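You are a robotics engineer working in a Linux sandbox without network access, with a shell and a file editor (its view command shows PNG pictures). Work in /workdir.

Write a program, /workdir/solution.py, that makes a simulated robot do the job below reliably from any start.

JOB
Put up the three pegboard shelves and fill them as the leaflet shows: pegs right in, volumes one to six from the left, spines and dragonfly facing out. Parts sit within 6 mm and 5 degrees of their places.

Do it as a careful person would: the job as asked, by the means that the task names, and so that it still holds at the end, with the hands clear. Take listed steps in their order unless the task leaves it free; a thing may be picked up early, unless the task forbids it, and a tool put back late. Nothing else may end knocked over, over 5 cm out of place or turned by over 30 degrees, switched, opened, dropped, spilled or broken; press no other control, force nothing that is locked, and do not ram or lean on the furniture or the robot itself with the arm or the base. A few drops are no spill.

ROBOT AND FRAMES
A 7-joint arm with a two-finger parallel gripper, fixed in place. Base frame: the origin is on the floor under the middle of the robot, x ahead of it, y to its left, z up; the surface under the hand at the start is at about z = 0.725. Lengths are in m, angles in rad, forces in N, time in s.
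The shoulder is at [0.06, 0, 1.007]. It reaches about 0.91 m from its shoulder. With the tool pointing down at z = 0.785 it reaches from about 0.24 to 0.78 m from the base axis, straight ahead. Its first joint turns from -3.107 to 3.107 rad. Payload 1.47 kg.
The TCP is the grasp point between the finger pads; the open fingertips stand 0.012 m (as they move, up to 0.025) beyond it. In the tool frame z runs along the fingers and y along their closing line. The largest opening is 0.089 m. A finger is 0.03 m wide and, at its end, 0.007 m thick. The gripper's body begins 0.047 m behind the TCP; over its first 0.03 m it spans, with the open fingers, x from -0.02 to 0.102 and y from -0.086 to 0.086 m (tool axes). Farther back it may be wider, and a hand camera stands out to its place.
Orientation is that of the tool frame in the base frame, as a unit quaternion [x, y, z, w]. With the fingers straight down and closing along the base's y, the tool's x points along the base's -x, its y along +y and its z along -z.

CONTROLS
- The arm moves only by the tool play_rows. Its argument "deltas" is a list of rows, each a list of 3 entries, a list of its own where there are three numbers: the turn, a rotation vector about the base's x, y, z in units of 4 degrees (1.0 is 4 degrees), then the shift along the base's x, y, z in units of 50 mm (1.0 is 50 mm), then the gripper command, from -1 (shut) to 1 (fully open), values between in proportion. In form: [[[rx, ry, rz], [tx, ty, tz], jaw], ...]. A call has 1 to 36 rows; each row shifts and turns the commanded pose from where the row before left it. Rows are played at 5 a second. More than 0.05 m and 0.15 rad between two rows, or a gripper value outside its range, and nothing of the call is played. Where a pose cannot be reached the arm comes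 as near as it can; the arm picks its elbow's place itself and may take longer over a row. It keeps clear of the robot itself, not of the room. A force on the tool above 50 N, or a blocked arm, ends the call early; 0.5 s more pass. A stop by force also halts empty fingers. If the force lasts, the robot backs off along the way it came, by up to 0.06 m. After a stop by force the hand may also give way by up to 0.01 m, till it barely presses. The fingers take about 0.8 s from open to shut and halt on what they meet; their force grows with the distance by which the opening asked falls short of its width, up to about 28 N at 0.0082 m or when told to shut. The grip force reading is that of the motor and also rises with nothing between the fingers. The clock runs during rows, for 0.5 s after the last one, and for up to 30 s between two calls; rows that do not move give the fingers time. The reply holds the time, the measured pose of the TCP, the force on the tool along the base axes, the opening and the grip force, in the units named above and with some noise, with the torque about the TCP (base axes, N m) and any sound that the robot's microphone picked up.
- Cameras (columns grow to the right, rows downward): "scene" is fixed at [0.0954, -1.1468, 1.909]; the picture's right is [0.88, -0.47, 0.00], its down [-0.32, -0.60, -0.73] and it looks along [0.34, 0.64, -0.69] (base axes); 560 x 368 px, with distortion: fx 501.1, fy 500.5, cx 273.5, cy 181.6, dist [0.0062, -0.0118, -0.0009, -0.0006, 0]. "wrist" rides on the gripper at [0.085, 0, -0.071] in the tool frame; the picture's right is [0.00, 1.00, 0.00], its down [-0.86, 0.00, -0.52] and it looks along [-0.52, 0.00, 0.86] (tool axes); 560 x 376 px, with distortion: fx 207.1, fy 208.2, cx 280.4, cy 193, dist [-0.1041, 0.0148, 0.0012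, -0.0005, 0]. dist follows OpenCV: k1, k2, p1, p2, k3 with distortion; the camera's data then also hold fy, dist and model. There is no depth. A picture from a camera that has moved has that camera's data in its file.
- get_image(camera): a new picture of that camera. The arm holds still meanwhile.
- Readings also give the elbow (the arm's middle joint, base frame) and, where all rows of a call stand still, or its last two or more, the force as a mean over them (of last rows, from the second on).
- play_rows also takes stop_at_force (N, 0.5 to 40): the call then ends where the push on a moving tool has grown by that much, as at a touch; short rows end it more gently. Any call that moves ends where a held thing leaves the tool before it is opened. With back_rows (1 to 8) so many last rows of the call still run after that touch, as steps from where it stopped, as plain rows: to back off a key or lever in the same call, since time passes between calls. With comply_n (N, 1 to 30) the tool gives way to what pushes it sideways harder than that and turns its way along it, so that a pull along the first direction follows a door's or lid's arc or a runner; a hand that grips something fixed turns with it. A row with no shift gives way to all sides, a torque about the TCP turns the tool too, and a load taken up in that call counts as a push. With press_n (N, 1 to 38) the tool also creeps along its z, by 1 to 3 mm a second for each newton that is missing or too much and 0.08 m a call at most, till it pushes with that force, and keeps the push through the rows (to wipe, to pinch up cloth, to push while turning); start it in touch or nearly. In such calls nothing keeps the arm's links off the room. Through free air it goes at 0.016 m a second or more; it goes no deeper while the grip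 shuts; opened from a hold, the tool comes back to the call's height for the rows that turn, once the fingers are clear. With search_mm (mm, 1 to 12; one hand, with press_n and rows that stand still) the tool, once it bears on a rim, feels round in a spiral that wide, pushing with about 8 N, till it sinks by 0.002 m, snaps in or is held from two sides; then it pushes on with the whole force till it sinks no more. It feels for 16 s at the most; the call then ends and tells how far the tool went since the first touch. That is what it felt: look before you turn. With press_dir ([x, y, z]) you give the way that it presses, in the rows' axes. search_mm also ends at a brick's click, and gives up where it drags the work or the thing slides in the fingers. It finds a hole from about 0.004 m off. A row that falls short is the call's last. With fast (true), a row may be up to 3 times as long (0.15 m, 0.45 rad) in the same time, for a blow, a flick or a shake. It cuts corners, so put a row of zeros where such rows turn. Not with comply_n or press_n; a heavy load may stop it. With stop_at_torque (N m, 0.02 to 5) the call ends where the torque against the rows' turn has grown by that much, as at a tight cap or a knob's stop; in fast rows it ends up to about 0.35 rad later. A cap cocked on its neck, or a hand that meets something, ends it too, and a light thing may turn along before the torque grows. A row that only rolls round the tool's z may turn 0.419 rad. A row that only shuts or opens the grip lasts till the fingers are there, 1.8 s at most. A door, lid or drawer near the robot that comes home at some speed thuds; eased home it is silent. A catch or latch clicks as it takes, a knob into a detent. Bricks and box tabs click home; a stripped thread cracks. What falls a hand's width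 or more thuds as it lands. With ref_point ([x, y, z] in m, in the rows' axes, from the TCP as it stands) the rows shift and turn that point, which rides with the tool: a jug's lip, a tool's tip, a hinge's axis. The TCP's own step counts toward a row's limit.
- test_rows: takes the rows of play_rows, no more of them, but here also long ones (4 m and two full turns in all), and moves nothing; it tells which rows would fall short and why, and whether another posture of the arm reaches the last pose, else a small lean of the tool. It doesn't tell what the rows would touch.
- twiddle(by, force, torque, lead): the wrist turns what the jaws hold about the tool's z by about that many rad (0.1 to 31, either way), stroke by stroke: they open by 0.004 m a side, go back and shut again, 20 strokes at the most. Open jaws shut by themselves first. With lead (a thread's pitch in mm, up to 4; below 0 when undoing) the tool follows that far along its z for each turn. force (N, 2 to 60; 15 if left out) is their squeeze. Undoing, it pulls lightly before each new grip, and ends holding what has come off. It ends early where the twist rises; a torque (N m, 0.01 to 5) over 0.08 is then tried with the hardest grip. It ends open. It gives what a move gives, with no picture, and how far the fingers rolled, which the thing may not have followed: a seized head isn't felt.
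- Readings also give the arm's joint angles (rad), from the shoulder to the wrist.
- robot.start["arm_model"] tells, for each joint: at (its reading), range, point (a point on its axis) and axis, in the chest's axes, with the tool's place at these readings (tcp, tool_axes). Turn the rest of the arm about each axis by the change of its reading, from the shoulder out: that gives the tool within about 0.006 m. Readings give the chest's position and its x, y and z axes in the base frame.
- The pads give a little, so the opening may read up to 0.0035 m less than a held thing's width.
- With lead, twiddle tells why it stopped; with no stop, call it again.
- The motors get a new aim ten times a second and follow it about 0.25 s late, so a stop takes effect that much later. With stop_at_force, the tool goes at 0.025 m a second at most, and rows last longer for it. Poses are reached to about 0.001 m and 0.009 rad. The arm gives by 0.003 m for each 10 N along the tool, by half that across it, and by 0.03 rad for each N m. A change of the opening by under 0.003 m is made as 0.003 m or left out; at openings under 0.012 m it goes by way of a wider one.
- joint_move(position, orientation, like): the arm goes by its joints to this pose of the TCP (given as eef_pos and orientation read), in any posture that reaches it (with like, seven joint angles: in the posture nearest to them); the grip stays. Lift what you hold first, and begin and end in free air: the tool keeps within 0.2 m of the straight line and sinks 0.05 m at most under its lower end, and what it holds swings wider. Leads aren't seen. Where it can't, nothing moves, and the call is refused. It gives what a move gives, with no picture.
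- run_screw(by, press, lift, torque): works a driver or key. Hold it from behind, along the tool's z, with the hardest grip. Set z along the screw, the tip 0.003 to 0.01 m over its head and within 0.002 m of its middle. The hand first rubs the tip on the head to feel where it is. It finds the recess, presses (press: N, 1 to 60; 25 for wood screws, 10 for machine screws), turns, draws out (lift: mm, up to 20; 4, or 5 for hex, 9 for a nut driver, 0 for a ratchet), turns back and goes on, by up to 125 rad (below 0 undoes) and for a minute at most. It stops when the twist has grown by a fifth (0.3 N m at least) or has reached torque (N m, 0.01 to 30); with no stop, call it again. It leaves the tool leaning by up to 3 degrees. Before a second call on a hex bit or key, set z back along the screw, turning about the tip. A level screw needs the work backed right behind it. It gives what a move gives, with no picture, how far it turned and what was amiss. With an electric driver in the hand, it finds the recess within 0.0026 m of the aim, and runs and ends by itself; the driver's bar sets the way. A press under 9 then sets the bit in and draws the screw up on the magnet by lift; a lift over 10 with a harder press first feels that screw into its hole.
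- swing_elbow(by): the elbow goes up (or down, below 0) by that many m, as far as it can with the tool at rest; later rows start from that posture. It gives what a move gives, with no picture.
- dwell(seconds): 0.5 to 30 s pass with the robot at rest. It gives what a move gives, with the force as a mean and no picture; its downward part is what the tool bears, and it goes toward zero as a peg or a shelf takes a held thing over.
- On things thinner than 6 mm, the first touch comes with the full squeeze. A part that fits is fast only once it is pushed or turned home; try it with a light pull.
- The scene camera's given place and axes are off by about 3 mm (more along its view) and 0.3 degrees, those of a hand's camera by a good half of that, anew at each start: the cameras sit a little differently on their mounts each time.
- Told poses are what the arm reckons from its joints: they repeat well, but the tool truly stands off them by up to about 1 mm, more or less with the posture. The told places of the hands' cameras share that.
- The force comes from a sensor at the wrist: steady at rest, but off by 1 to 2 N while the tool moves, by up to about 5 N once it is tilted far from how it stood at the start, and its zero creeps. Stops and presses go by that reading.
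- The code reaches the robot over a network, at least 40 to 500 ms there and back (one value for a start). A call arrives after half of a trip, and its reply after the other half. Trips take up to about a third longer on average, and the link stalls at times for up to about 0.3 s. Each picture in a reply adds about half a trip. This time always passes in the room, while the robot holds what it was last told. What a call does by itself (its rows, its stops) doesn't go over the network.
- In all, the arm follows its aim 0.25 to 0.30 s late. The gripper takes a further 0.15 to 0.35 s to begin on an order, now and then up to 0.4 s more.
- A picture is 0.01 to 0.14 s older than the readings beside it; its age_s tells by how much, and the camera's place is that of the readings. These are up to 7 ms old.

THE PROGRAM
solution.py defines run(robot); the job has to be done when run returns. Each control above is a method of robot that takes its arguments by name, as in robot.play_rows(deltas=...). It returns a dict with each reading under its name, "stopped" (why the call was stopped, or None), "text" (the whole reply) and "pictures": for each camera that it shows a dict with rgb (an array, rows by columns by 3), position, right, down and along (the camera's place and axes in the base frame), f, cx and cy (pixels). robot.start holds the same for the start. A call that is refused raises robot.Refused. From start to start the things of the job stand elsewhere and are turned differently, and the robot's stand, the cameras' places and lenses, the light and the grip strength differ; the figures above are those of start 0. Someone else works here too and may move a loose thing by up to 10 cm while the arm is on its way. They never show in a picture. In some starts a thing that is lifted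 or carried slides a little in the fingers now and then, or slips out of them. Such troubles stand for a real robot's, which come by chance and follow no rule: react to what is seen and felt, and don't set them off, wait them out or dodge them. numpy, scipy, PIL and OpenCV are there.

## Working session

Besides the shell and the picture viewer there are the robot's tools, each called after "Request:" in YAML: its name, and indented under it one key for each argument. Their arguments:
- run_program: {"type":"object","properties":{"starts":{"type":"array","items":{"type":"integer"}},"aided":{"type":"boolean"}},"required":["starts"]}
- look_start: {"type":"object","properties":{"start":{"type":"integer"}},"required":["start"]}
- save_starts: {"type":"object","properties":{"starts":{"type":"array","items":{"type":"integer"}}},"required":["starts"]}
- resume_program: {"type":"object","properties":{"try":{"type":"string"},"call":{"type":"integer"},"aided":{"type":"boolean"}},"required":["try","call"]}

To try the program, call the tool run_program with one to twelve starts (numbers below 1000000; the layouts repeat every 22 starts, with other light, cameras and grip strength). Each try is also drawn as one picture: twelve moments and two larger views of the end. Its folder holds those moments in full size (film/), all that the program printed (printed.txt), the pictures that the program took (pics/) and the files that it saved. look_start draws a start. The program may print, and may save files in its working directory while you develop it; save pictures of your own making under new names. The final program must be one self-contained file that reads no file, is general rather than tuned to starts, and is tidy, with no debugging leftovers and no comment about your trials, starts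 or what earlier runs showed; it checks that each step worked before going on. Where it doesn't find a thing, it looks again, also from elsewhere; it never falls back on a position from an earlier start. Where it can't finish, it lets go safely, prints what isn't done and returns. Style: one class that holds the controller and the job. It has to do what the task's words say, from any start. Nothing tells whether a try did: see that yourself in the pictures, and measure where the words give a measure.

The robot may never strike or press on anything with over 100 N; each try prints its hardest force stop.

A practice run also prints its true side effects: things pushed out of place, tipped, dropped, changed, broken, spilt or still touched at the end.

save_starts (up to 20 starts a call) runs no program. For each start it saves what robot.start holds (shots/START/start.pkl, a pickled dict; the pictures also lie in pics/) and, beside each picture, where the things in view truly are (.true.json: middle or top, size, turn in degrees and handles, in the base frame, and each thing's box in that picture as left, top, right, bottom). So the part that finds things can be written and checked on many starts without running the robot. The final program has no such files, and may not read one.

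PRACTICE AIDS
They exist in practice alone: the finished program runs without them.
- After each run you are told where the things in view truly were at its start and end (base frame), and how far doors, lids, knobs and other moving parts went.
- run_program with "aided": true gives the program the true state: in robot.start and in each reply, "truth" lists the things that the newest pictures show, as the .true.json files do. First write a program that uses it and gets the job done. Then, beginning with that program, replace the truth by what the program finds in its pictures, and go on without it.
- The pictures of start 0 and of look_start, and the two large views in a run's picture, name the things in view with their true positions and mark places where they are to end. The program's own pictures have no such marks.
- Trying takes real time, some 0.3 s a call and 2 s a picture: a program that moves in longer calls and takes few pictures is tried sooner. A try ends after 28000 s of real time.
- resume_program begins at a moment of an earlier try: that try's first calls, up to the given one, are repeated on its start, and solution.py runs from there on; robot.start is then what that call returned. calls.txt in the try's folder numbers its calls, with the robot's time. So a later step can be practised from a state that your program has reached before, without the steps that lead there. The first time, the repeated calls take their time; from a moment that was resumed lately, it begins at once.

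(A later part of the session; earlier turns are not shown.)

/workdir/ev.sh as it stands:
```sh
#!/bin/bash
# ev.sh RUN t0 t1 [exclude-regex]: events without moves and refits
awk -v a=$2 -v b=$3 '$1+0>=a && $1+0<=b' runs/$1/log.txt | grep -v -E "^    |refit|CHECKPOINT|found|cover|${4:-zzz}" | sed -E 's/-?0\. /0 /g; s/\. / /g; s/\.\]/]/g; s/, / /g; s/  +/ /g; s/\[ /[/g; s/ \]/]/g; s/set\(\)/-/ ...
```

```bash
cd /workdir && cat src/h_handle.py src/f_slide.py
```

```text
    # ---------------------------------------------------------------- handling

    def depth(self, A, B):
        """How far pose B lies beyond pose A toward the pegboard."""
        return (B[:3, 3] - A[:3, 3]) @ self.board[:3, 0]

    def check_load(self):
        """Raises if what was held has left the fingers."""
        thing = self.held
        if thing and (self.width < self.held_width - 0.006 or 'left the tool' in (self.stopped or '')):
            self.play([self.row()] * 6)
            self.held_width = self.width
            if self.width < 0.006:
                self.held = None
                self.lose(thing, self.T @ thing.grip)
                raise RuntimeError(f'the {thing.name} slipped out of the fingers')

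    def carry(self, *path, **options):
        arrived, reason = self.move(*path, **options), self.stopped
        self.check_load()
        if not arrived:
            raise RuntimeError(f'a move was {reason}')

    def feel(self, goal, force, step):
        """Moves toward a pose until the tool meets something; tells whether it did."""
        touched = not self.move(goal, step=step, stop_at_force=force) or np.linalg.norm((goal - self.T)[:3, 3]) > 0.004
        if touched and not self.stopped: self.log('SHORT', self.reply['text'][:400].replace('\n', ' '))  #D
        self.check_load()
        return touched

    def creep(self, goal):
        """Goes slowly to a pose that is close to other things; backs off and raises if the tool meets one."""
        start = self.T
        if self.feel(goal, 13, 0.005):
            self.doubt = self.T[:3, 3]
            self.carry(start, step=0.02)
            raise RuntimeError('something stood in the way')

    def sight_pick(self, thing, pick):
        """Goes down to just before a pick, with a look at the thing from afar and from near."""
        views = []
        for _ in range(2):
            views.append(self.look())
            if not self.confirm(thing, views):
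                self.move(pick.path[0])
                self.lose(thing, thing.T)
                raise RuntimeError(f'the {thing.name} is not where it was')
            near = self.pick_ways(thing, pick)[1][1]
            if len(views) == 1:
                self.creep(near)
            self.arrive(near)
        if thing.kind.endswith('board') and abs(thing.T[2, 2]) < 0.5:
            fits = [self.refit(thing, views, 0.002, DEG, thing.T @ turn(EX * angle)) for angle in (0, np.pi)]
            if fits[1].score > fits[0].score + 0.02:
                thing.T = fits[1].T
                self.move(pick.path[0])
                raise RuntimeError(f'the grooves of the {thing.name} are on its other face')

    def pick_up(self, thing, plan):
        pick, self.planned = plan.pick, plan.q
        self.go_to_start(plan.path, thing)
        self.set_jaws(pick.opening)
        self.sight_pick(thing, pick)
        loaded, (far, near, entry) = self.pick_ways(thing, pick)
        at = loaded[2]
        if not self.feel(entry, 8, 0.005) and self.arrive(entry) and self.arrive(at, 0.006):
            self.set_jaws(0)
            self.play([self.row()] * 2)
        if self.jaw > -1 or abs(self.width - pick.hold.width + 0.001) > 0.005:
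            self.set_jaws(pick.opening)
            self.move(near, far)
            self.doubt = at[:3, 3]
            raise RuntimeError(f'the fingers did not get hold of the {thing.name}')
        thing.grip, thing.last = inverse(pick.hold.T), self.squared(thing.T, pick)
        thing.grip[[0, 2], 3] = (inverse(self.T) @ at @ thing.grip)[[0, 2], 3]
        self.held, self.held_width, thing.pinched, thing.placed, thing.movable = thing, self.width, self.width, False, True
        self.learn_grip()
        self.carry(loaded[1], step=0.012)
        self.carry(loaded[0])

    def lower(self, at):
        """Lowers the load until it stands, which is early if it has slid down unseen."""
        above = moved(at, z=0.006)
        if self.feel(above, 7, 0.003):
            return self.T[2, 3] - at[2, 3] < 0.03
        self.arrive(above)
        return self.feel(moved(at, z=-0.012), 5, 0.001)

    def seat_peg(self, at):
        """Feeds the held peg into its hole, feeling round the hole's place where it meets the rim."""
        for y, z in PECKS:
            self.arrive(self.on_board(at, -0.042, y, z - 0.001))
            self.feel(self.on_board(self.T, x=0.016), 6, 0.002)
            self.log('peck', y, z, 36 + 1000 * self.depth(at, self.T))  #D
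            if self.depth(at, self.T) > -0.029:
                self.feel(self.on_board(self.T, x=self.depth(self.T, at) + 0.002), 14, 0.003)
                self.log('peg depth', 36 + 1000 * self.depth(at, self.T))  #D
                return self.caught_sideways()
            self.move(self.on_board(self.T, x=-0.006))
        return False

    def caught_sideways(self):
        """Whether the held peg is in a hole, and has not just swung in the fingers."""
        middle = self.on_board(self.T, x=-0.004)
        self.carry(middle)
        caught = self.feel(self.on_board(middle, y=0.009), 5, 0.001)
        self.log('sideways', caught, (twist_between(middle, self.T)[:3] * 1000).round(1))  #D
        self.carry(middle)
        return caught

    def lay_board(self, at):
        """Lays the held board on its pegs and slides it back to the pegboard."""
        laid = self.lower(self.on_board(at, x=-0.005))
        if laid:
            self.feel(self.on_board(self.T, x=0.011), 7, 0.001)
        return laid

    def choose_place(self, thing, targets):
        """The first of the targets to which rows can take the thing as it now sits in the fingers, or None."""
        hold, world = Record(T=inverse(thing.grip), width=self.width), self.world()
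        for target in self.suiting(hold, targets)[:40]:
            place = Record(**vars(target), hold=hold)
            self.check_place(thing, place, world)
            if not place.blockers and any(self.rows_cost(route + place.path, world) < 7 for route in itertools.islice(
                    self.routes(self.T, place.path[0], self.airborne(), world), 3)):
                return place
        return None

    def approach(self, thing, place, targets):
        """Takes the held thing to just before a place, or before another of the targets if it slides on the way."""
        for stage in range(3 - place.spare):
            self.follow_grip()
            slid = np.linalg.norm(twist_between(inverse(place.hold.T), thing.grip) * (1, 1, 1, 0.06, 0.06, 0.06)) > 0.005
            if slid:
                if stage == 2:
                    self.carry(place.path[0])
                place = self.choose_place(thing, targets)
            if place is None or not place.spare and abs(self.width - thing.pinched) > 0.006:
                raise RuntimeError(f'the {thing.name} cannot be put there as it is held')
            loaded, empty = self.ways(thing, place.T, place.T @ inverse(thing.grip))
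            if stage == 0 or slid:
                self.go_to_start(loaded + empty[1::-1])
            if not place.spare and (stage == 1 or stage == 2 and slid):
                self.creep(loaded[1])
        return place, loaded, empty

    def put_down(self, thing, place, targets):
        """Takes the held thing to one of the targets and lets it go there."""
        place, (far, near, at), empty = self.approach(thing, place, targets)
        seat = {'peg': self.seat_peg, 'short board': self.lay_board, 'long board': self.lay_board}
        if place.spare:
            if not (self.feel(near, 13, 0.005) or self.lower(at) or self.stopped):
                self.feel(moved(at, z=-0.04), 5, 0.002)
        elif not seat.get(thing.kind, self.lower)(at):
            self.carry(near, far, step=0.02)
            raise RuntimeError(f'the {thing.name} did not come to rest as it should')
        miss = twist_between(place.T, self.T @ thing.grip)
        self.log('released off', (miss * ([1000] * 3 + [57.3] * 3)).round(1))  #D
        thing.T, thing.movable, self.held = twisted(place.T, miss * (1, 1, 0, 0, 0, 1)), place.spare, None
        self.set_jaws(self.release_width(thing, max(place.hold.width, self.width)))
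        self.carry(moved(empty[1], z=max(miss[2], 0)), empty[0], step=0.02)
        if place.spare and (thing.unsure or abs(miss[2]) > 0.005 or not self.confirm(thing, [self.look()])):
            self.remeasure(thing)
            thing.unsure = thing.T[2, 2] < 0.99

    def let_go(self, thing):
        """Lowers the load where it is until it rests on something, and opens the fingers."""
        self.feel(moved(self.T, z=TABLE - self.T[2, 3]), 8, 0.005)
        self.held = None
        self.lose(thing, self.T @ thing.grip)
        self.set_jaws(self.width + 0.02)
        self.move(self.T @ shift(z=-0.06), step=0.01)

    def drag(self, thing, plan):
        """Presses the fingertips on a thing and takes it along."""
        _, near, start, end = plan.path[:4]
        self.set_jaws(plan.opening)
        self.go_to_start(plan.path, thing)
        self.creep(near)
        self.arrive(near)
        if self.feel(moved(start, z=-0.014), 5, 0.002):
            self.glide([moved(end, (self.T - start)[:3, 3])], 0.008, press_n=7, press_dir=[0, 0, -1])
            thing.T = twisted(plan.motion @ thing.T, twist_between(end, self.T) * (1, 1, 0, 0, 0, 0))
        self.carry(moved(self.T, z=0.02), step=0.008)
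        self.carry(moved(self.T @ shift(z=-0.13)))
        self.remeasure(thing)

    def tip_up(self, thing, plan):
        """Pushes a lying slab against a kerb and lifts its free end round that, until it stands."""
        arc = plan.arc
        self.set_jaws(0)
        self.go_to_start(plan.path, thing)
        self.creep(plan.path[1])
        self.creep(plan.path[2])
        self.arrive(plan.path[2])
        if self.feel(moved(arc[0].T, arc[0].way * 0.008), 6, 0.002):
            offset = arc[0].way * ((self.T - arc[0].T)[:3, 3] @ arc[0].way)
            for before, after in zip(arc, arc[1:]):
                deeper = ((self.T - before.T)[:3, 3] - offset) @ before.way
                self.glide([moved(after.T, offset + after.way * deeper)], 0.007, press_n=8,
                           press_dir=unit(before.way + after.way).tolist())
                self.log('tip', round(deeper * 1000, 1), (offset * 1000).round(1), self.force)  #D
            thing.T = moved(plan.T, offset)
        self.carry(moved(self.T, z=0.01), step=0.001)
        self.carry(raised(moved(self.T, z=0.03), plan.path[0][2, 3]))
        self.remeasure(thing)

    def push(self, thing, T, way):
        """Pushes a thing along one of the pegboard's axes to a pose; false if the fingertips cannot get at it."""
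        push = self.plan_push(thing, T, way)
        if push.blockers and None not in push.blockers:
            self.clear_way([push])
            push = self.plan_push(thing, T, way)
        if push.blockers:
            return False
        far, near, at = push.path
        along = self.board[:3, :3] @ way
        self.set_jaws(0)
        self.go_to_start(push.path)
        self.creep(near)
        self.arrive(near)
        touched = self.feel(moved(at, along * 0.012 * (thing.kind == 'peg')), 12, 0.003)
        short = (at - self.T)[:3, 3] @ along
        self.log('pushed', thing.name, (twist_between(at, self.T) * ([1000] * 3 + [57.3] * 3)).round(1))  #D
        thing.T = moved(thing.T, along * ((T - thing.T)[:3, 3] @ along - max(short, 0)))
        self.carry(moved(self.T, -along * 0.015), far)
        if thing.kind == 'peg':
            thing.placed = touched and short < 0.004
            if not touched:
                self.lose(thing, thing.T)
                raise RuntimeError(f'the {thing.name} is not in its hole')
        return True
    # ------------------------------------------- things that cannot be pinched

    def shelves(self):
        return [thing for thing in self.things if thing.kind.endswith('board') and thing.placed]

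    def floor_under(self, point):
        """The top of the shelf over which a point lies, or else of the table."""
        for shelf in self.shelves():
            offset = carried(inverse(shelf.T), point)
            if offset[2] > 0 and (np.abs(offset) < shelf.shape.half + 0.01)[:2].all():
                return shelf.T @ shift(z=0.008)
        return self.board

    @staticmethod
    def upper_face(thing):
        """The direction in a slab's frame that points up as it lies on a face; None if it does not."""
        up = np.eye(3)[thing.shape.half.argmin()]
        rise = thing.T[2, :3] @ up
        return up * np.sign(rise) if thing.kind in SLABS and abs(rise) > 0.85 else None

    def levelled(self, thing, floor):
        """The pose that a lying slab takes once it is off whatever props it up; other things keep theirs."""
        up, local = self.upper_face(thing), inverse(floor) @ thing.T
        if up is None:
            return thing.T
        local[:3] = np.c_[attitude(-local[:3, :3] @ up)[:3, :3] @ local[:3, :3], (*local[:2, 3], thing.shape.half.min())]
        return floor @ local

    def plan_take(self, thing):
        """One of the easier picks of a thing that pass all their checks, or None."""
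        world, effort = self.world(thing), 0
        for pick in sorted(self.picks(thing, False), key=self.price):
            while pick.checks and None not in pick.blockers:
                effort += len(pick.checks) == 1
                pick.checks.pop(0)(thing, pick, world)
            if None not in pick.blockers or effort > 15:
                return None if None in pick.blockers else pick
        return None

    def berths(self, thing, level, floor):
        """Where a thing could be taken up.

        That is anywhere near by, but a slab too wide to pinch needs a rim over its floor's front edge, or a kerb.
        """
        half, up, found = thing.shape.half, self.upper_face(thing), []
        if up is None or np.median(half) < OPENING / 2:
            steps = np.vstack([circle(radius, 8) for radius in ((0.04, 0.08, 0.13) if floor is self.board else (0.025,))])
            return [Record(T=self.on_board(level, x, y), cost=10 * x, planner=self.plan_take) for x, y in steps
                    if carried(inverse(self.board), level[:3, 3])[0] + x > TABLE_EDGE + 0.04]
        edges = ([shift(TABLE_EDGE, y) for y in np.arange(-0.56, 0.42, 0.06)] if floor is self.board
                 else [shift(-0.0525, carried(inverse(floor), level[:3, 3])[1])])
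        for ahead in np.vstack([np.eye(3), -np.eye(3)]):
            length, frame = half @ np.abs(ahead), np.eye(4)
            if ahead @ up or length > 0.07:
                continue
            frame[:3, :3] = ahead, np.cross(up, ahead), up
            fee = sum(fee / 3 for fee, stances in STOPOVERS.get(thing.kind, {}).items() for down in stances if down @ ahead > 0)
            poses = [floor @ edge @ shift(max(length - 0.036, 0.016), 0, half.min()) @ frame for edge in edges]
            found += [Record(T=T, cost=fee, planner=self.plan_take) for T in poses if np.linalg.norm(T[:2, 3]) > 0.3]
            if floor is self.board:
                found += [Record(T=floor @ kerb @ shift(-length - 0.007, 0, half.min() - 0.008) @ frame, cost=fee + 5,
                                 planner=self.plan_tip) for kerb in KERBS]
        return found

    def plan_leg(self, thing, motion, world):
        """A path on which the fingertips, pressed on a thing's top, move it along its floor by a motion."""
        options, lying = [Record(blockers={None}, cost=0.0)], self.upper_face(thing) is not None
        way, opening = twist_between(thing.T, motion @ thing.T), 0.046 * lying
        bearing = np.arctan2(*(thing.T[:2, 3] + way[:2] / 2)[::-1]) - way[5] / 2
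        rim = (thing.shape.half / (np.abs(self.board[:3, 0] @ thing.T[:3, :3]) + 1e-9)).min() - 0.012
        for out, (tilt, roll) in itertools.product((0, rim / 2, rim)[:1 + 2 * lying], DRAG_LEANS):
            at, point = slant(tilt * DEG, bearing) @ turn(EZ * roll * DEG), thing.T[:3, 3] - out * self.board[:3, 0]
            point[2] += 0.2 - 0.3 * sight(point + 0.2 * EZ, point[None] - 0.1 * EZ, posed(thing.T, thing.shape.box))[0]
            at[:3, 3] = point - at[:3, :3] @ (-0.0155 * np.sign(tilt) * np.cos(roll * DEG), 0, 0.025 - 0.08 * opening)
            path = [moved(at @ shift(z=-0.13), z=0.02), moved(at, z=0.02), at, motion @ at]
            path += [motion @ T for T in path[1::-1]]
            touched, near = self.hand_clash(path, opening, world)
            options.append(Record(path=path, opening=opening, motion=motion, blockers=touched,
                                  cost=0.3 * near + tilt / 40 + 60 * out))
            if None not in touched:
                self.check_arm(thing, options[-1], world)
                if self.price(options[-1]) < 2:
                    break
        return min(options, key=self.price)

    def plan_drag(self, thing):
        """The first leg of the best route, straight or with one bend, on which a thing can be dragged to a berth."""
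        floor, world = self.floor_under(thing.T[:3, 3]), self.world(thing)
        level = self.levelled(thing, floor)
        need = self.leeway(posed(np.array([thing.T, level]), thing.shape.box), world, 0.004)
        need[:len(self.fixed)] = np.minimum(need[:len(self.fixed)], -0.004)
        bends = [twisted(level, self.random.normal(0, spread, 6) * (1, 1, 0, 0, 0, 6))
                 for spread in np.geomspace(0.025, 0.25, 70 * (floor is self.board))]
        bends = [Record(T=T) for T in bends if carried(inverse(floor), T[:3, 3])[0] > TABLE_EDGE + 0.07]

        def span(A, B):
            return np.linalg.norm(twist_between(A, B).reshape(2, 3), axis=1) @ (10, 1.5)

        def met(A, B):
            return self.judge(posed(self.swept([A, B]), thing.shape.box), world, need)[0]

        routes = [(span(level, bend.T) + span(bend.T, berth.T) + berth.cost + (bend is not berth), bend, berth)
                  for berth in self.berths(thing, level, floor) for bend in [berth] + bends]
        best, least = None, 60
        for cost, bend, berth in sorted(routes, key=lambda route: route[0]):
            if cost + getattr(berth, 'fee', 3) > least:
                continue
            if not hasattr(bend, 'met'):
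                bend.met = met(thing.T, bend.T @ inverse(level) @ thing.T)
            route = Record(cost=cost, blockers=bend.met if None in bend.met else bend.met | met(bend.T, berth.T))
            if bend is not berth and None not in route.blockers:
                hand = [shift(T[:3, 3] + 0.035 * EZ) @ slant(0, np.arctan2(T[1, 3], T[0, 3])) for T in (bend.T, berth.T)]
                route.blockers |= self.hand_clash(hand, 0.05, world)[0] - {None}
            if self.price(route) + getattr(berth, 'fee', 3) > least:
                continue
            if not hasattr(berth, 'fee'):
                onward = self.imagining(thing, berth.T, berth.planner)
                berth.fee = self.price(onward) / 2 if onward else np.inf
            if not hasattr(bend, 'leg') and berth.fee < least:
                way = twist_between(level, bend.T)
                length = max(np.linalg.norm(way[:3]), 0.2 * abs(way[5]))
                share = 1 if length < 0.09 else min(0.25 / length, 1 - 0.03 / length * (bend is berth))
                bend.leg = self.plan_leg(thing, twisted(level, way * share) @ inverse(level), world)
            if berth.fee < least and self.price(route, bend.leg) + berth.fee < least:
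                least = self.price(route, bend.leg) + berth.fee
                best = Record(**vars(bend.leg) | {'blockers': route.blockers | bend.leg.blockers},
                              room=posed(self.swept([level, bend.T, berth.T], 0.03), thing.shape.box))
                self.log('route', round(least, 1), carried(inverse(floor), np.array([level[:3, 3], bend.T[:3, 3], berth.T[:3, 3]]))[:, :2].round(3).tolist(), berth.planner.__name__, best.blockers)  #D
        return best

    def plan_tip(self, thing):
        """The path on which the shut fingertips tip up a slab that lies against a kerb; None if there is none."""
        world, half, options = self.world(thing), thing.shape.half, []
        for kerb, out in itertools.product(KERBS, (0.008, 0.016, 0.024)) if self.upper_face(thing) is not None else ():
            x, y, z = carried(inverse(self.board @ kerb), thing.T[:3, 3])
            kerb = self.board @ kerb @ shift(y=y)
            axes = kerb[:3, :3].T @ thing.T[:3, :3]
            length = 2 * half[np.abs(axes[0]).argmax()]
            if np.abs(axes[0]).max() < 0.98 or abs(x + length / 2 + 0.01) > 0.013 or abs(y) > 0.025 or z > half.min() - 0.005:
                continue
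            flat, poses, arc = shift(-length / 2, 0, half.min() - 0.008), [], []
            flat[:3, :3] = axes.round()
            for angle in np.linspace(0, 89.3, 7) * DEG:
                frame = kerb @ turn(EY * angle)
                at = turn(kerb[:3, 1] * (0.45 * angle - 30 * DEG)) @ slant(0, heading(self.board) + np.pi)
                tip = at[:3, :3] @ (0, 0.007 * np.sign(at[:3, 1] @ kerb[:3, 0]), 0.025)
                at[:3, 3] = carried(frame, np.array([-length, 0, 0.006])) - out * self.board[:3, 0] - tip
                poses.append(frame @ flat)
                arc.append(Record(T=at, way=frame[:3, 0]))
            behind = moved(arc[0].T, kerb[:3, 0] * (x + length / 2 - 0.01))
            path = [moved(behind, z=0.14), moved(behind, z=0.03), behind] + [step.T for step in arc] + [moved(at, z=0.05)]
            touched, near = self.hand_clash(path, 0.0, world)
            touched |= self.judge(posed(shift(z=0.003) @ np.array(poses), thing.shape.box), world, -0.002)[0]
            options.append(Record(path=path, arc=arc, T=poses[-1], room=posed(np.array(poses), thing.shape.box),
                                  blockers=touched, cost=0.3 * near + 100 * out))
            if None not in touched:
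                self.check_arm(thing, options[-1], world)
        return min((option for option in options if None not in option.blockers), key=self.price, default=None)
```

View /workdir/runs/025_start0/film.png

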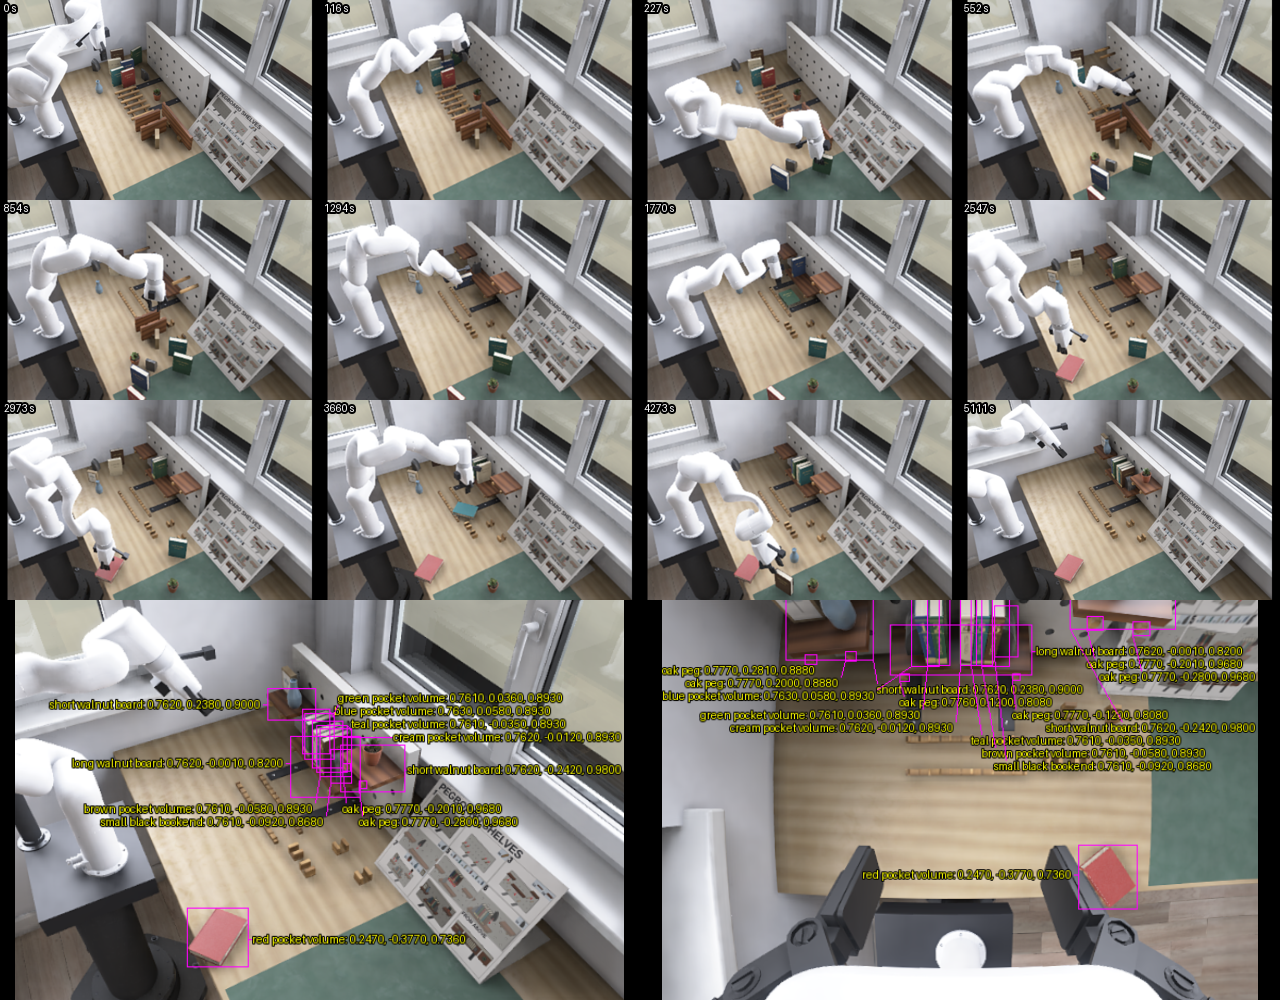

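```bash
cd /workdir && ./ev.sh 025_start0 1200 3200 'released|track|grip' 170 | head -150
```

```text
1208.8 FOUND left bookend [0.413 -0.116 0.749] up [-1 0 0] 0.58 [1 1 0 0 1]  small [54 548.3 16] yaw -16 tilt 0
1208.8 plan left bookend (- 3.2 [0.764 0.091] '' [0.0 0.0 0.0] 'straight' [0.0 0.0 1.0] 0.016 [-17.0 -1.0 -6.0] [-0.37 0.04 -0.93])
1229.4 learn left bookend [-1.8 0.1 0] 0.46 0.46  small [54.9 548.2 16] yaw -37 tilt 0
1260.9 INSPECT left bookend [2.5 -1.5 0 0 0 0] True  small [-296.6 341 -102.9] yaw -43 tilt 0
1260.9 plan volume 1 (- 3.1 [0.764 0.059] '' [0.0 0.0 0.0] 'straight' [0.0 0.0 1.0] 0.016 [-40.0 0.0 34.0] [0.24 -0.44 -0.87])
1279.9 learn volume 1 [0 0.1 0] 0.55 0.55  blue [-0.8 0.5 0] yaw 0 tilt 0
1298.0 TROUBLE dropped volume 1
1298.0 SEEK volume 1 [0.656 0.055 0.824]
1302.9 AUDIT blue  [0.641 -0.006 0.745] 179.0 90 nearest volume 4 [73 -319 -45] 
1319.7 sighted [0.643 -0.006 0.744] 0.57 0.57
1336.9 FOUND volume 1 [0.643 -0.006 0.744] up [-0.2 0.98 0.01] 0.56 [1 1 0 0 0]  blue [-2.4 -0.1 1] yaw 0 tilt 90
1336.9 plan volume 1 None
1336.9 route 7.9 [[-0.173 -0.007] [-0.162 0.023] [-0.162 0.023]] plan_tip -
1336.9 loose volume 1  (- np.float64(0.4))
1364.2 AUDIT blue  [0.644 -0.002 0.736] -2.0 90 nearest volume 1 [-11 -26 -8] 
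1371.7 REMEASURE volume 1 [-10 -26 -8 0 -11 -1] up [0 1 -0] 0.52  blue [-1.2 -0.3 0] yaw -1 tilt 90
1371.7 plan volume 1 None
1371.7 route 8.3 [[-0.172 -0.002] [-0.162 0.023] [-0.162 0.023]] plan_tip -
1371.7 loose volume 1  (- np.float64(0.5))
1410.8 REMEASURE volume 1 [0 -2 0 0 0 -0] up [0 1 0] 0.62  blue [-1.2 -0.5 0] yaw -32 tilt 90
1410.8 plan volume 1 None
1410.8 loose volume 1 True (- np.float64(4.3))
1436.3 tip -0.0 [0 1.6 0] [1.9 -4.9 0.8]
1438.2 tip 1.6 [0 1.6 0] [2.2 -5.8 2.9]
1440.0 tip 2.7 [0 1.6 0] [1.8 -5 4.2]
1441.9 tip 3.4 [0 1.6 0] [1.8 -3.1 3.8]
1443.7 tip 4.2 [0 1.6 0] [1.7 -2.3 4.3]
1445.4 tip 4.5 [0 1.6 0] [1.8 -0.4 4.7]
1471.8 REMEASURE volume 1 [0 1 -3 -1 0 -2] up [0 0 1] 0.64  blue [-1.4 -0.5 -1.3] yaw -1 tilt 0
1471.8 plan volume 1 (- 2.7 [0.408 -0.47] 'aside' [0.0 0.0 0.0] 'straight' [0.0 0.0 1.0] 0.016 [-0.0 0.0 29.0] [-0.0 -0.0 -1.0])
1491.7 learn volume 1 [1.2 0 0] 0.37 0.37  blue [-2.6 -1.2 -1.3] yaw 0 tilt 1
1495.0 AUDIT blue  [0.654 0.101 0.954] -91.0 1 nearest volume 1 [-3 0 -2] HELD
1500.8 AUDIT blue  [0.405 -0.468 0.953] -144.0 0 nearest volume 1 [-3 2 -2] HELD
1535.5 REMEASURE volume 1 [-1 1 0 0 0 0] up [0 0 1] 0.63  blue [-2.1 0.7 0] yaw 0 tilt 0
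1535.5 plan volume 1 (- 3.0 [0.764 0.059] '' [0.0 0.0 0.0] 'straight' [0.0 0.0 1.0] 0.016 [-40.0 0.0 34.0] [0.3 -0.4 -0.87])
1558.9 learn volume 1 [-0.1 0.2 0] 0.32 0.29  blue [-1 0.4 0] yaw 0 tilt 0
1593.4 INSPECT volume 1 [1.5 -1.4 0 0 0 -0.1] True  blue [-0.7 -2 0.1] yaw 0 tilt 2
1593.4 plan volume 2 (- 4.7 [0.73 0.036] '' [0.0 0.0 0.0] 'straight' [0.0 0.0 1.0] 0.016 [-37.0 0.0 34.0] [0.2 -0.23 -0.95])
1613.9 learn volume 2 [-0.6 0.7 0] 0.42 0.42  green [-1.3 -1 0] yaw 0 tilt 0
1631.1 TROUBLE dropped volume 2
1631.1 SEEK volume 2 [0.654 -0.049 0.825]
1635.0 AUDIT green  [0.642 0.0 0.745] 1.0 90 nearest volume 1 [-123 -58 -148] 
1652.4 sighted [0.645 0.001 0.744] 0.53 0.53
1673.3 FOUND volume 2 [0.645 0.001 0.744] up [-0.2 -0.98 0] 0.52 [1 1 0 0 0]  green [-2.6 -0.6 1] yaw 0 tilt 90
1673.3 plan volume 2 None
1673.3 route 14.4 [[-0.172 -0.0] [-0.162 0.023] [-0.162 0.023]] plan_tip -
1673.3 loose volume 2  (- np.float64(1.1))
1716.9 REMEASURE volume 2 [-10 -21 -8 0 -11 -0] up [0 -1 0] 0.6  green [-1.6 -0.4 0] yaw 0 tilt 90
1716.9 plan volume 2 None
1716.9 route 7.7 [[-0.172 0.002] [-0.162 -0.023] [-0.162 -0.023]] plan_tip -
1716.9 loose volume 2  (- np.float64(0.5))
1753.7 REMEASURE volume 2 [-1 1 0 0 0 1] up [0 -1 0] 0.53  green [-1.5 -0.5 0] yaw 0 tilt 90
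1753.7 plan volume 2 None
1753.7 loose volume 2 True (- np.float64(3.8))
1777.1 tip -0.0 [0 -1.1 0] [0.5 4.5 0.4]
1779.0 tip 1.5 [0 -1.1 0] [0.6 4.8 2.3]
1780.6 tip 2.7 [0 -1.1 0] [1.7 4.5 3.8]
1782.5 tip 3.2 [0 -1.1 0] [2.1 3 6.1]
1784.3 tip 3.8 [0 -1.1 0] [2.6 0.9 6.7]
1786.3 tip 4.3 [0 -1.1 0] [3 -0.5 6.9]
1807.5 REMEASURE volume 2 [1 0 -4 1 0 4] up [0 0 1] 0.61  green [-1.3 -0.3 -0.5] yaw 0 tilt 0
1807.5 plan volume 2 (- 2.8 [0.438 -0.47] 'aside' [0.0 0.0 0.0] 'straight' [0.0 0.0 1.0] 0.016 [-0.0 0.0 29.0] [-0.0 0.0 -1.0])
1831.9 learn volume 2 [1.5 0.1 0] 0.4 0.34  green [-3 -1.4 -0.5] yaw 0 tilt 0
1872.3 REMEASURE volume 2 [-1 1 0 0 0 0] up [0 0 1] 0.68  green [-1.6 0.7 0] yaw 0 tilt 0
1872.3 plan volume 2 (- 6.0 [0.73 0.036] '' [0.0 0.0 0.0] 'straight' [0.0 0.0 1.0] 0.016 [-40.0 0.0 34.0] [0.31 -0.39 -0.87])
1893.2 learn volume 2 [-0.1 0.1 0] 0.5 0.5  green [-1.3 0.2 0] yaw 0 tilt 0
1924.8 INSPECT volume 2 [-31.8 0.2 0 0 0 0.3]   blue [-0.7 21.2 0.1] yaw 0 tilt 2
1938.9 pushed volume 2 [0 -0.2 -0.1 0 0 0]
1949.6 INSPECT volume 2 [0.1 0.2 0 0 0 0] True  green [-2.7 -0.8 0.1] yaw 0 tilt 2
1949.6 plan volume 3 (- 5.7 [0.73 0.013] '' [0.0 0.0 0.0] 'straight' [0.0 0.0 1.0] 0.016 [-40.0 0.0 34.0] [0.17 -0.47 -0.87])
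1969.6 learn volume 3 [-0.2 0.4 0] 0.58 0.58  red p [-1.3 -0.1 0] yaw 0 tilt 0
1986.4 TROUBLE dropped volume 3
1986.4 SEEK volume 3 [0.399 -0.35 0.824]
1991.1 AUDIT red  [0.371 -0.409 0.736] 84.0 90 nearest volume 5 [-218 58 -54] 
2009.9 sighted [0.374 -0.409 0.736] 0.62 0.59
2032.1 FOUND volume 3 [0.374 -0.409 0.736] up [0 1 -0] 0.53 [0.9 1 0 0 1]  red p [-2.7 -0.4 0] yaw -1 tilt 90
2032.1 plan volume 3 None
2032.1 route 4.7 [[-0.444 -0.409] [-0.589 -0.38] [-0.589 -0.38]] plan_take -
2032.1 loose volume 3  (- np.float64(0.2))
2064.3 AUDIT red  [0.284 -0.397 0.736] -158.0 90 nearest volume 3 [31 -10 -0] 
2069.5 REMEASURE volume 3 [-7 23 1 -1 8 -13] up [0 0.99 0.14] 0.02  red p [38.2 -33.1 -0.9] yaw 22 tilt 90
2069.5 TROUBLE the volume 3 is not where it was left
2071.3 SEEK volume 3 [0.253 -0.387 0.736]
2096.0 sighted [0.286 -0.396 0.736] 0.58 0.55
2113.4 FOUND volume 3 [0.286 -0.396 0.736] up [0 1 -0] 0.52 [0.9 1 0 0 1]  red p [-2.3 -0.8 0] yaw -33 tilt 90
2113.4 plan volume 3 None
2113.4 route 3.2 [[-0.532 -0.396] [-0.589 -0.38] [-0.589 -0.38]] plan_take -
2113.4 loose volume 3  (- np.float64(0.3))
2146.0 AUDIT red  [0.262 -0.386 0.736] -43.0 90 nearest volume 3 [24 0 -0] 
2152.0 REMEASURE volume 3 [3 -55 6 11 13 166] up [-0.15 0.98 -0.14] 0.07  red p [20.8 55.5 -5.9] yaw -39 tilt 90
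2152.0 TROUBLE the volume 3 is not where it was left
2153.9 SEEK volume 3 [0.238 -0.386 0.736]
2185.2 sighted [0.265 -0.386 0.736] 0.58 0.55
2203.5 FOUND volume 3 [0.265 -0.386 0.736] up [0 1 -0] 0.5 [0.9 1 0 0 1]  red p [-2.8 -0.5 0] yaw 3 tilt 90
2203.5 plan volume 3 None
2203.5 route 2.6 [[-0.553 -0.385] [-0.589 -0.38] [-0.589 -0.38]] plan_take -
2203.5 loose volume 3  (- np.float64(0.3))
2235.5 AUDIT red  [0.255 -0.382 0.736] -44.0 90 nearest volume 3 [17 2 -0] 
2240.4 REMEASURE volume 3 [10 -24 -5 -171 -25 6] up [0.13 -0.99 0.07] 0.01  red p [7.2 26.1 5.2] yaw 39 tilt 90
2240.4 TROUBLE the volume 3 is not where it was left
2242.3 SEEK volume 3 [0.238 -0.384 0.736]
2271.3 sighted [0.257 -0.382 0.736] 0.57 0.54
2290.5 FOUND volume 3 [0.257 -0.382 0.736] up [0 1 -0] 0.5 [0.9 1 0 0 1]  red p [-2.2 -0.1 0] yaw 6 tilt 90
2290.5 plan volume 3 None
2290.5 route 2.5 [[-0.561 -0.382] [-0.589 -0.38] [-0.589 -0.38]] plan_take -
2290.5 loose volume 3  (- np.float64(0.3))
2323.9 AUDIT red  [0.253 -0.381 0.736] -44.0 90 nearest volume 3 [17 1 -0] 
2328.9 REMEASURE volume 3 [3 -2 6 4 0 180] up [0 1 -0.04] 0.1  red p [13.8 2.8 -5.8] yaw 38 tilt 90
2328.9 TROUBLE the volume 3 is not where it was left
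2330.8 SEEK volume 3 [0.236 -0.382 0.736]
2358.0 sighted [0.256 -0.381 0.736] 0.57 0.54
2375.3 FOUND volume 3 [0.256 -0.381 0.736] up [0 1 -0] 0.5 [0.9 1 0 0 1]  red p [-2.8 -0.3 0] yaw 7 tilt 90
2375.3 plan volume 3 None
2375.3 route 2.4 [[-0.562 -0.38] [-0.589 -0.38] [-0.589 -0.38]] plan_take -
2375.3 loose volume 3  (- np.float64(0.3))
2410.2 REMEASURE volume 3 [6 9 9 -6 2 -165] up [0.04 1 -0.06] 0.17  red p [11.3 -7.1 -9.4] yaw 23 tilt 90
2410.2 TROUBLE the volume 3 is not where it was left
2412.0 SEEK volume 3 [0.236 -0.383 0.736]
2437.2 sighted [0.255 -0.381 0.736] 0.6 0.57
2455.4 FOUND volume 3 [0.255 -0.381 0.736] up [0 1 -0] 0.5 [0.9 1 0 0 1]  red p [-2.2 -0.4 0] yaw 7 tilt 90
2455.4 plan volume 3 None
2455.4 route 2.4 [[-0.563 -0.38] [-0.589 -0.38] [-0.589 -0.38]] plan_take -
2455.4 loose volume 3  (- np.float64(0.3))
2491.7 REMEASURE volume 3 [3 28 5 -2 9 -9] up [0.02 0.99 0.16] 0.08  red p [12.9 -25.1 -5.3] yaw -44 tilt 90
2491.7 TROUBLE the volume 3 is not where it was left
2493.4 SEEK volume 3 [0.237 -0.382 0.736]
2520.5 sighted [0.255 -0.381 0.736] 0.59 0.56
2537.8 FOUND volume 3 [0.255 -0.38 0.736] up [0 1 -0] 0.5 [0.9 1 0 0 1]  red p [-2 0.4 0] yaw 7 tilt 90
2537.8 plan volume 3 None
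2537.8 route 2.4 [[-0.563 -0.38] [-0.589 -0.38] [-0.589 -0.38]] plan_take -
2537.8 loose volume 3  (- np.float64(0.3))
2575.5 REMEASURE volume 3 [9 7 9 -7 7 -175] up [0.09 0.99 -0.06] 0.12  red p [5.8 -3.5 -9.3] yaw 33 tilt 90
2575.5 TROUBLE the volume 3 is not where it was left
2577.4 SEEK volume 3 [0.237 -0.384 0.736]
2604.1 sighted [0.254 -0.38 0.736] 0.53 0.55
2621.4 FOUND volume 3 [0.255 -0.38 0.736] up [0 1 -0] 0.49 [0.9 1 0 0 1]  red p [-2.5 -0.2 0] yaw 8 tilt 90
2621.4 plan volume 3 None
2621.4 route 2.4 [[-0.563 -0.38] [-0.589 -0.38] [-0.589 -0.38]] plan_take -
2621.4 loose volume 3  (- np.float64(0.3))
2656.3 REMEASURE volume 3 [16 2 0 0 0 30] up [0 1 0] 0.2  red p [-0.7 1.1 0] yaw 7 tilt 90
2656.3 TROUBLE the volume 3 is not where it was left
2658.2 SEEK volume 3 [0.237 -0.383 0.736]
2673.3 refused [-1.47 -0.6 0.89 3.01 0.66 0.61 -0.55] [0.224 -0.191 0.799]
2690.1 sighted [0.254 -0.38 0.736] 0.58 0.55
2707.4 FOUND volume 3 [0.254 -0.38 0.736] up [0 1 -0] 0.49 [0.9 1 0 0 1]  red p [-2.1 -0.2 0] yaw 8 tilt 90
2707.4 plan volume 3 None
2707.4 route 2.4 [[-0.564 -0.38] [-0.589 -0.38] [-0.589 -0.38]] plan_take -
2707.4 loose volume 3  (- np.float64(0.3))
2744.5 REMEASURE volume 3 [16 1 0 0 0 29] up [0 1 0] 0.03  red p [-1.5 1.5 0] yaw 8 tilt 90
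2744.5 TROUBLE the volume 3 is not where it was left
```

```bash
cd /workdir && awk '$1+0>=2040 && $1+0<=2066' runs/025_start0/log.txt | cut -c1-200 | head -30; awk '$1+0>=2300 && $1+0<=2325' runs/025_start0/log.txt | cut -c1-200 | head -30; cat mont.py; ls runs/025_start0 | head; grep -n "20[4-6][0-9]\.[0-9]" runs/025_start0/calls.txt | head -20 | cut -c1-220
```

```text
    2043.6 play 27 {'stop_at_force': 13} [0.3737, -0.4086, 0.789] [-0.682, 0.422, -0.241, 2.054, 0.155, 0.682, -0.744] F [-0.1, -0.9, -0.2] w 0.0458 0.0 
    2046.9 play 18 {'stop_at_force': 5} [0.3744, -0.4088, 0.7702] [-0.689, 0.463, -0.23, 2.056, 0.171, 0.639, -0.756] F [0.0, -0.6, -0.4] w 0.0458 0.8 stopped in row 13: the force on the tool changed 
    2054.7 play 36 {'press_n': 7, 'press_dir': [0, 0, -1]} [0.2829, -0.3925, 0.7704] [-0.585, 0.325, -0.456, 2.314, 0.279, 0.546, -0.035] F [2.2, -0.3, 7.0] w 0.0469 1.6 
    2057.6 play 11 {'press_n': 7, 'press_dir': [0, 0, -1]} [0.2526, -0.3867, 0.7702] [-0.548, 0.284, -0.538, 2.388, 0.293, 0.52, 0.204] F [0.0, -0.9, 7.8] w 0.0455 0.8 
    2058.9 play 3 {} [0.2521, -0.3855, 0.7858] [-0.527, 0.239, -0.567, 2.384, 0.241, 0.571, 0.241] F [0.0, -1.2, -0.3] w 0.0455 0.0 
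    2060.6 play 5 {} [0.2521, -0.3856, 0.9163] [-0.473, -0.084, -0.625, 2.271, -0.059, 0.939, 0.463] F [-0.1, -0.1, 0.0] w 0.0455 0.0 
    2062.0 play 1 {} [0.2516, -0.3856, 0.916] [-0.475, -0.084, -0.627, 2.271, -0.059, 0.939, 0.463] F [0.0, -0.4, -0.3] w 0.0889 0.2 
    2064.3 play 8 {} [0.2867, -0.2743, 0.7967] [-0.422, 0.133, 0.035, 2.698, -1.477, 1.016, 2.775] F [-1.6, -1.1, -0.4] w 0.0889 0.1 
2064.3 AUDIT red pocket volume [0.284, -0.397, 0.736] -158.0 90 nearest volume 3 [ 31. -10.  -0.] 
    2306.3 play 26 {'stop_at_force': 13} [0.2605, -0.3818, 0.7883] [-0.855, 0.195, -0.227, 2.395, 0.079, 0.552, -0.414] F [0.3, -0.2, -0.5] w 0.0465 0.0 
    2307.2 play 1 {} [0.2566, -0.3824, 0.7886] [-0.864, 0.199, -0.227, 2.388, 0.084, 0.569, -0.436] F [0.0, -0.5, -1.0] w 0.0465 0.0 
    2308.0 play 1 {} [0.2567, -0.3811, 0.7882] [-0.86, 0.192, -0.229, 2.402, 0.079, 0.55, -0.429] F [0.3, -0.4, -0.6] w 0.0465 0.0 
    2310.8 play 17 {'stop_at_force': 5} [0.2569, -0.3823, 0.7704] [-0.803, 0.246, -0.279, 2.4, 0.138, 0.503, -0.473] F [0.0, 0.0, -0.1] w 0.0465 0.3 stopped in row 11: the force on the tool changed by
    2315.7 play 21 {'press_n': 7, 'press_dir': [0, 0, -1]} [0.2357, -0.3822, 0.7702] [-0.744, 0.232, -0.38, 2.433, 0.194, 0.494, -0.014] F [2.1, -2.5, 7.2] w 0.0458 1.6 
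    2316.9 play 3 {} [0.2336, -0.3792, 0.7851] [-0.723, 0.182, -0.407, 2.438, 0.14, 0.543, 0.033] F [0.3, -0.1, -0.7] w 0.0455 0.0 
    2318.6 play 5 {} [0.2337, -0.38, 0.9156] [-0.696, -0.119, -0.436, 2.314, -0.063, 0.937, 0.185] F [0.3, -0.2, -0.4] w 0.0455 0.2 
    2320.0 play 1 {} [0.2341, -0.3803, 0.9159] [-0.696, -0.113, -0.438, 2.307, -0.052, 0.944, 0.178] F [0.6, -0.3, -0.7] w 0.0889 0.1 
    2323.9 play 16 {} [0.2734, -0.2698, 0.7951] [-0.735, 0.131, 0.347, 2.723, -1.473, 1.061, 2.798] F [-1.4, -1.7, -0.9] w 0.0889 0.1 
2323.9 AUDIT red pocket volume [0.253, -0.381, 0.736] -44.0 90 nearest volume 3 [17.  1. -0.] 
"""python mont.py RUN cols t1 t2 ... [crop=x0,x1,y0,y1] [k=scale]: wrist pictures nearest to the given times"""
import sys,glob,viz,cv2,numpy as np
run='runs/'+sys.argv[1]; c=int(sys.argv[2])
fs=sorted(glob.glob(run+'/pics/*.png'),key=lambda f:int(f.split('/')[-1].split('_')[0])); fs=[f for f in fs if '/000_' not in f]
ts=np.array([float(l.split()[1]) for l in open(run+'/calls.txt') if 'get_image' in l])[-len(fs):]
o=dict(a.split('=') for a in sys.argv[3:] if '=' in a); ims=[]
for t in [float(a) for a in sys.argv[3:] if '=' not in a]:
    f=fs[np.abs(ts-t).argmin()]; im=cv2.imread(f)[:,:,::-1].copy(); im=cv2.resize(im,(560,376))
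    if 'crop' in o: x0,x1,y0,y1=map(int,o['crop'].split(',')); im=im[y0:y1,x0:x1]
    k=float(o.get('k',1)); im=cv2.resize(im,None,fx=k,fy=k,interpolation=cv2.INTER_CUBIC if k>1 else cv2.INTER_AREA)
    cv2.putText(im,f.split('/')[-1][:3]+' %d'%t,(5,15),0,0.5,(255,0,0),1); ims.append(im)
viz.save('tmp/m.png',viz.grid(ims,c))
calls.txt
film
film.png
log.txt
pics
printed.txt
solution.py
states.pkl
truths.pkl
1047:1047 2043.6 s play_rows
1048:1048 2046.9 s play_rows
1049:1049 2054.7 s play_rows
1050:1050 2057.6 s play_rows
1051:1051 2058.9 s play_rows
1052:1052 2060.6 s play_rows
1053:1053 2062.0 s play_rows
1054:1054 2064.3 s play_rows
1055:1055 2064.4 s get_image
1056:1056 2067.0 s joint_move
1057:1057 2069.5 s joint_move
1058:1058 2069.6 s get_image
```

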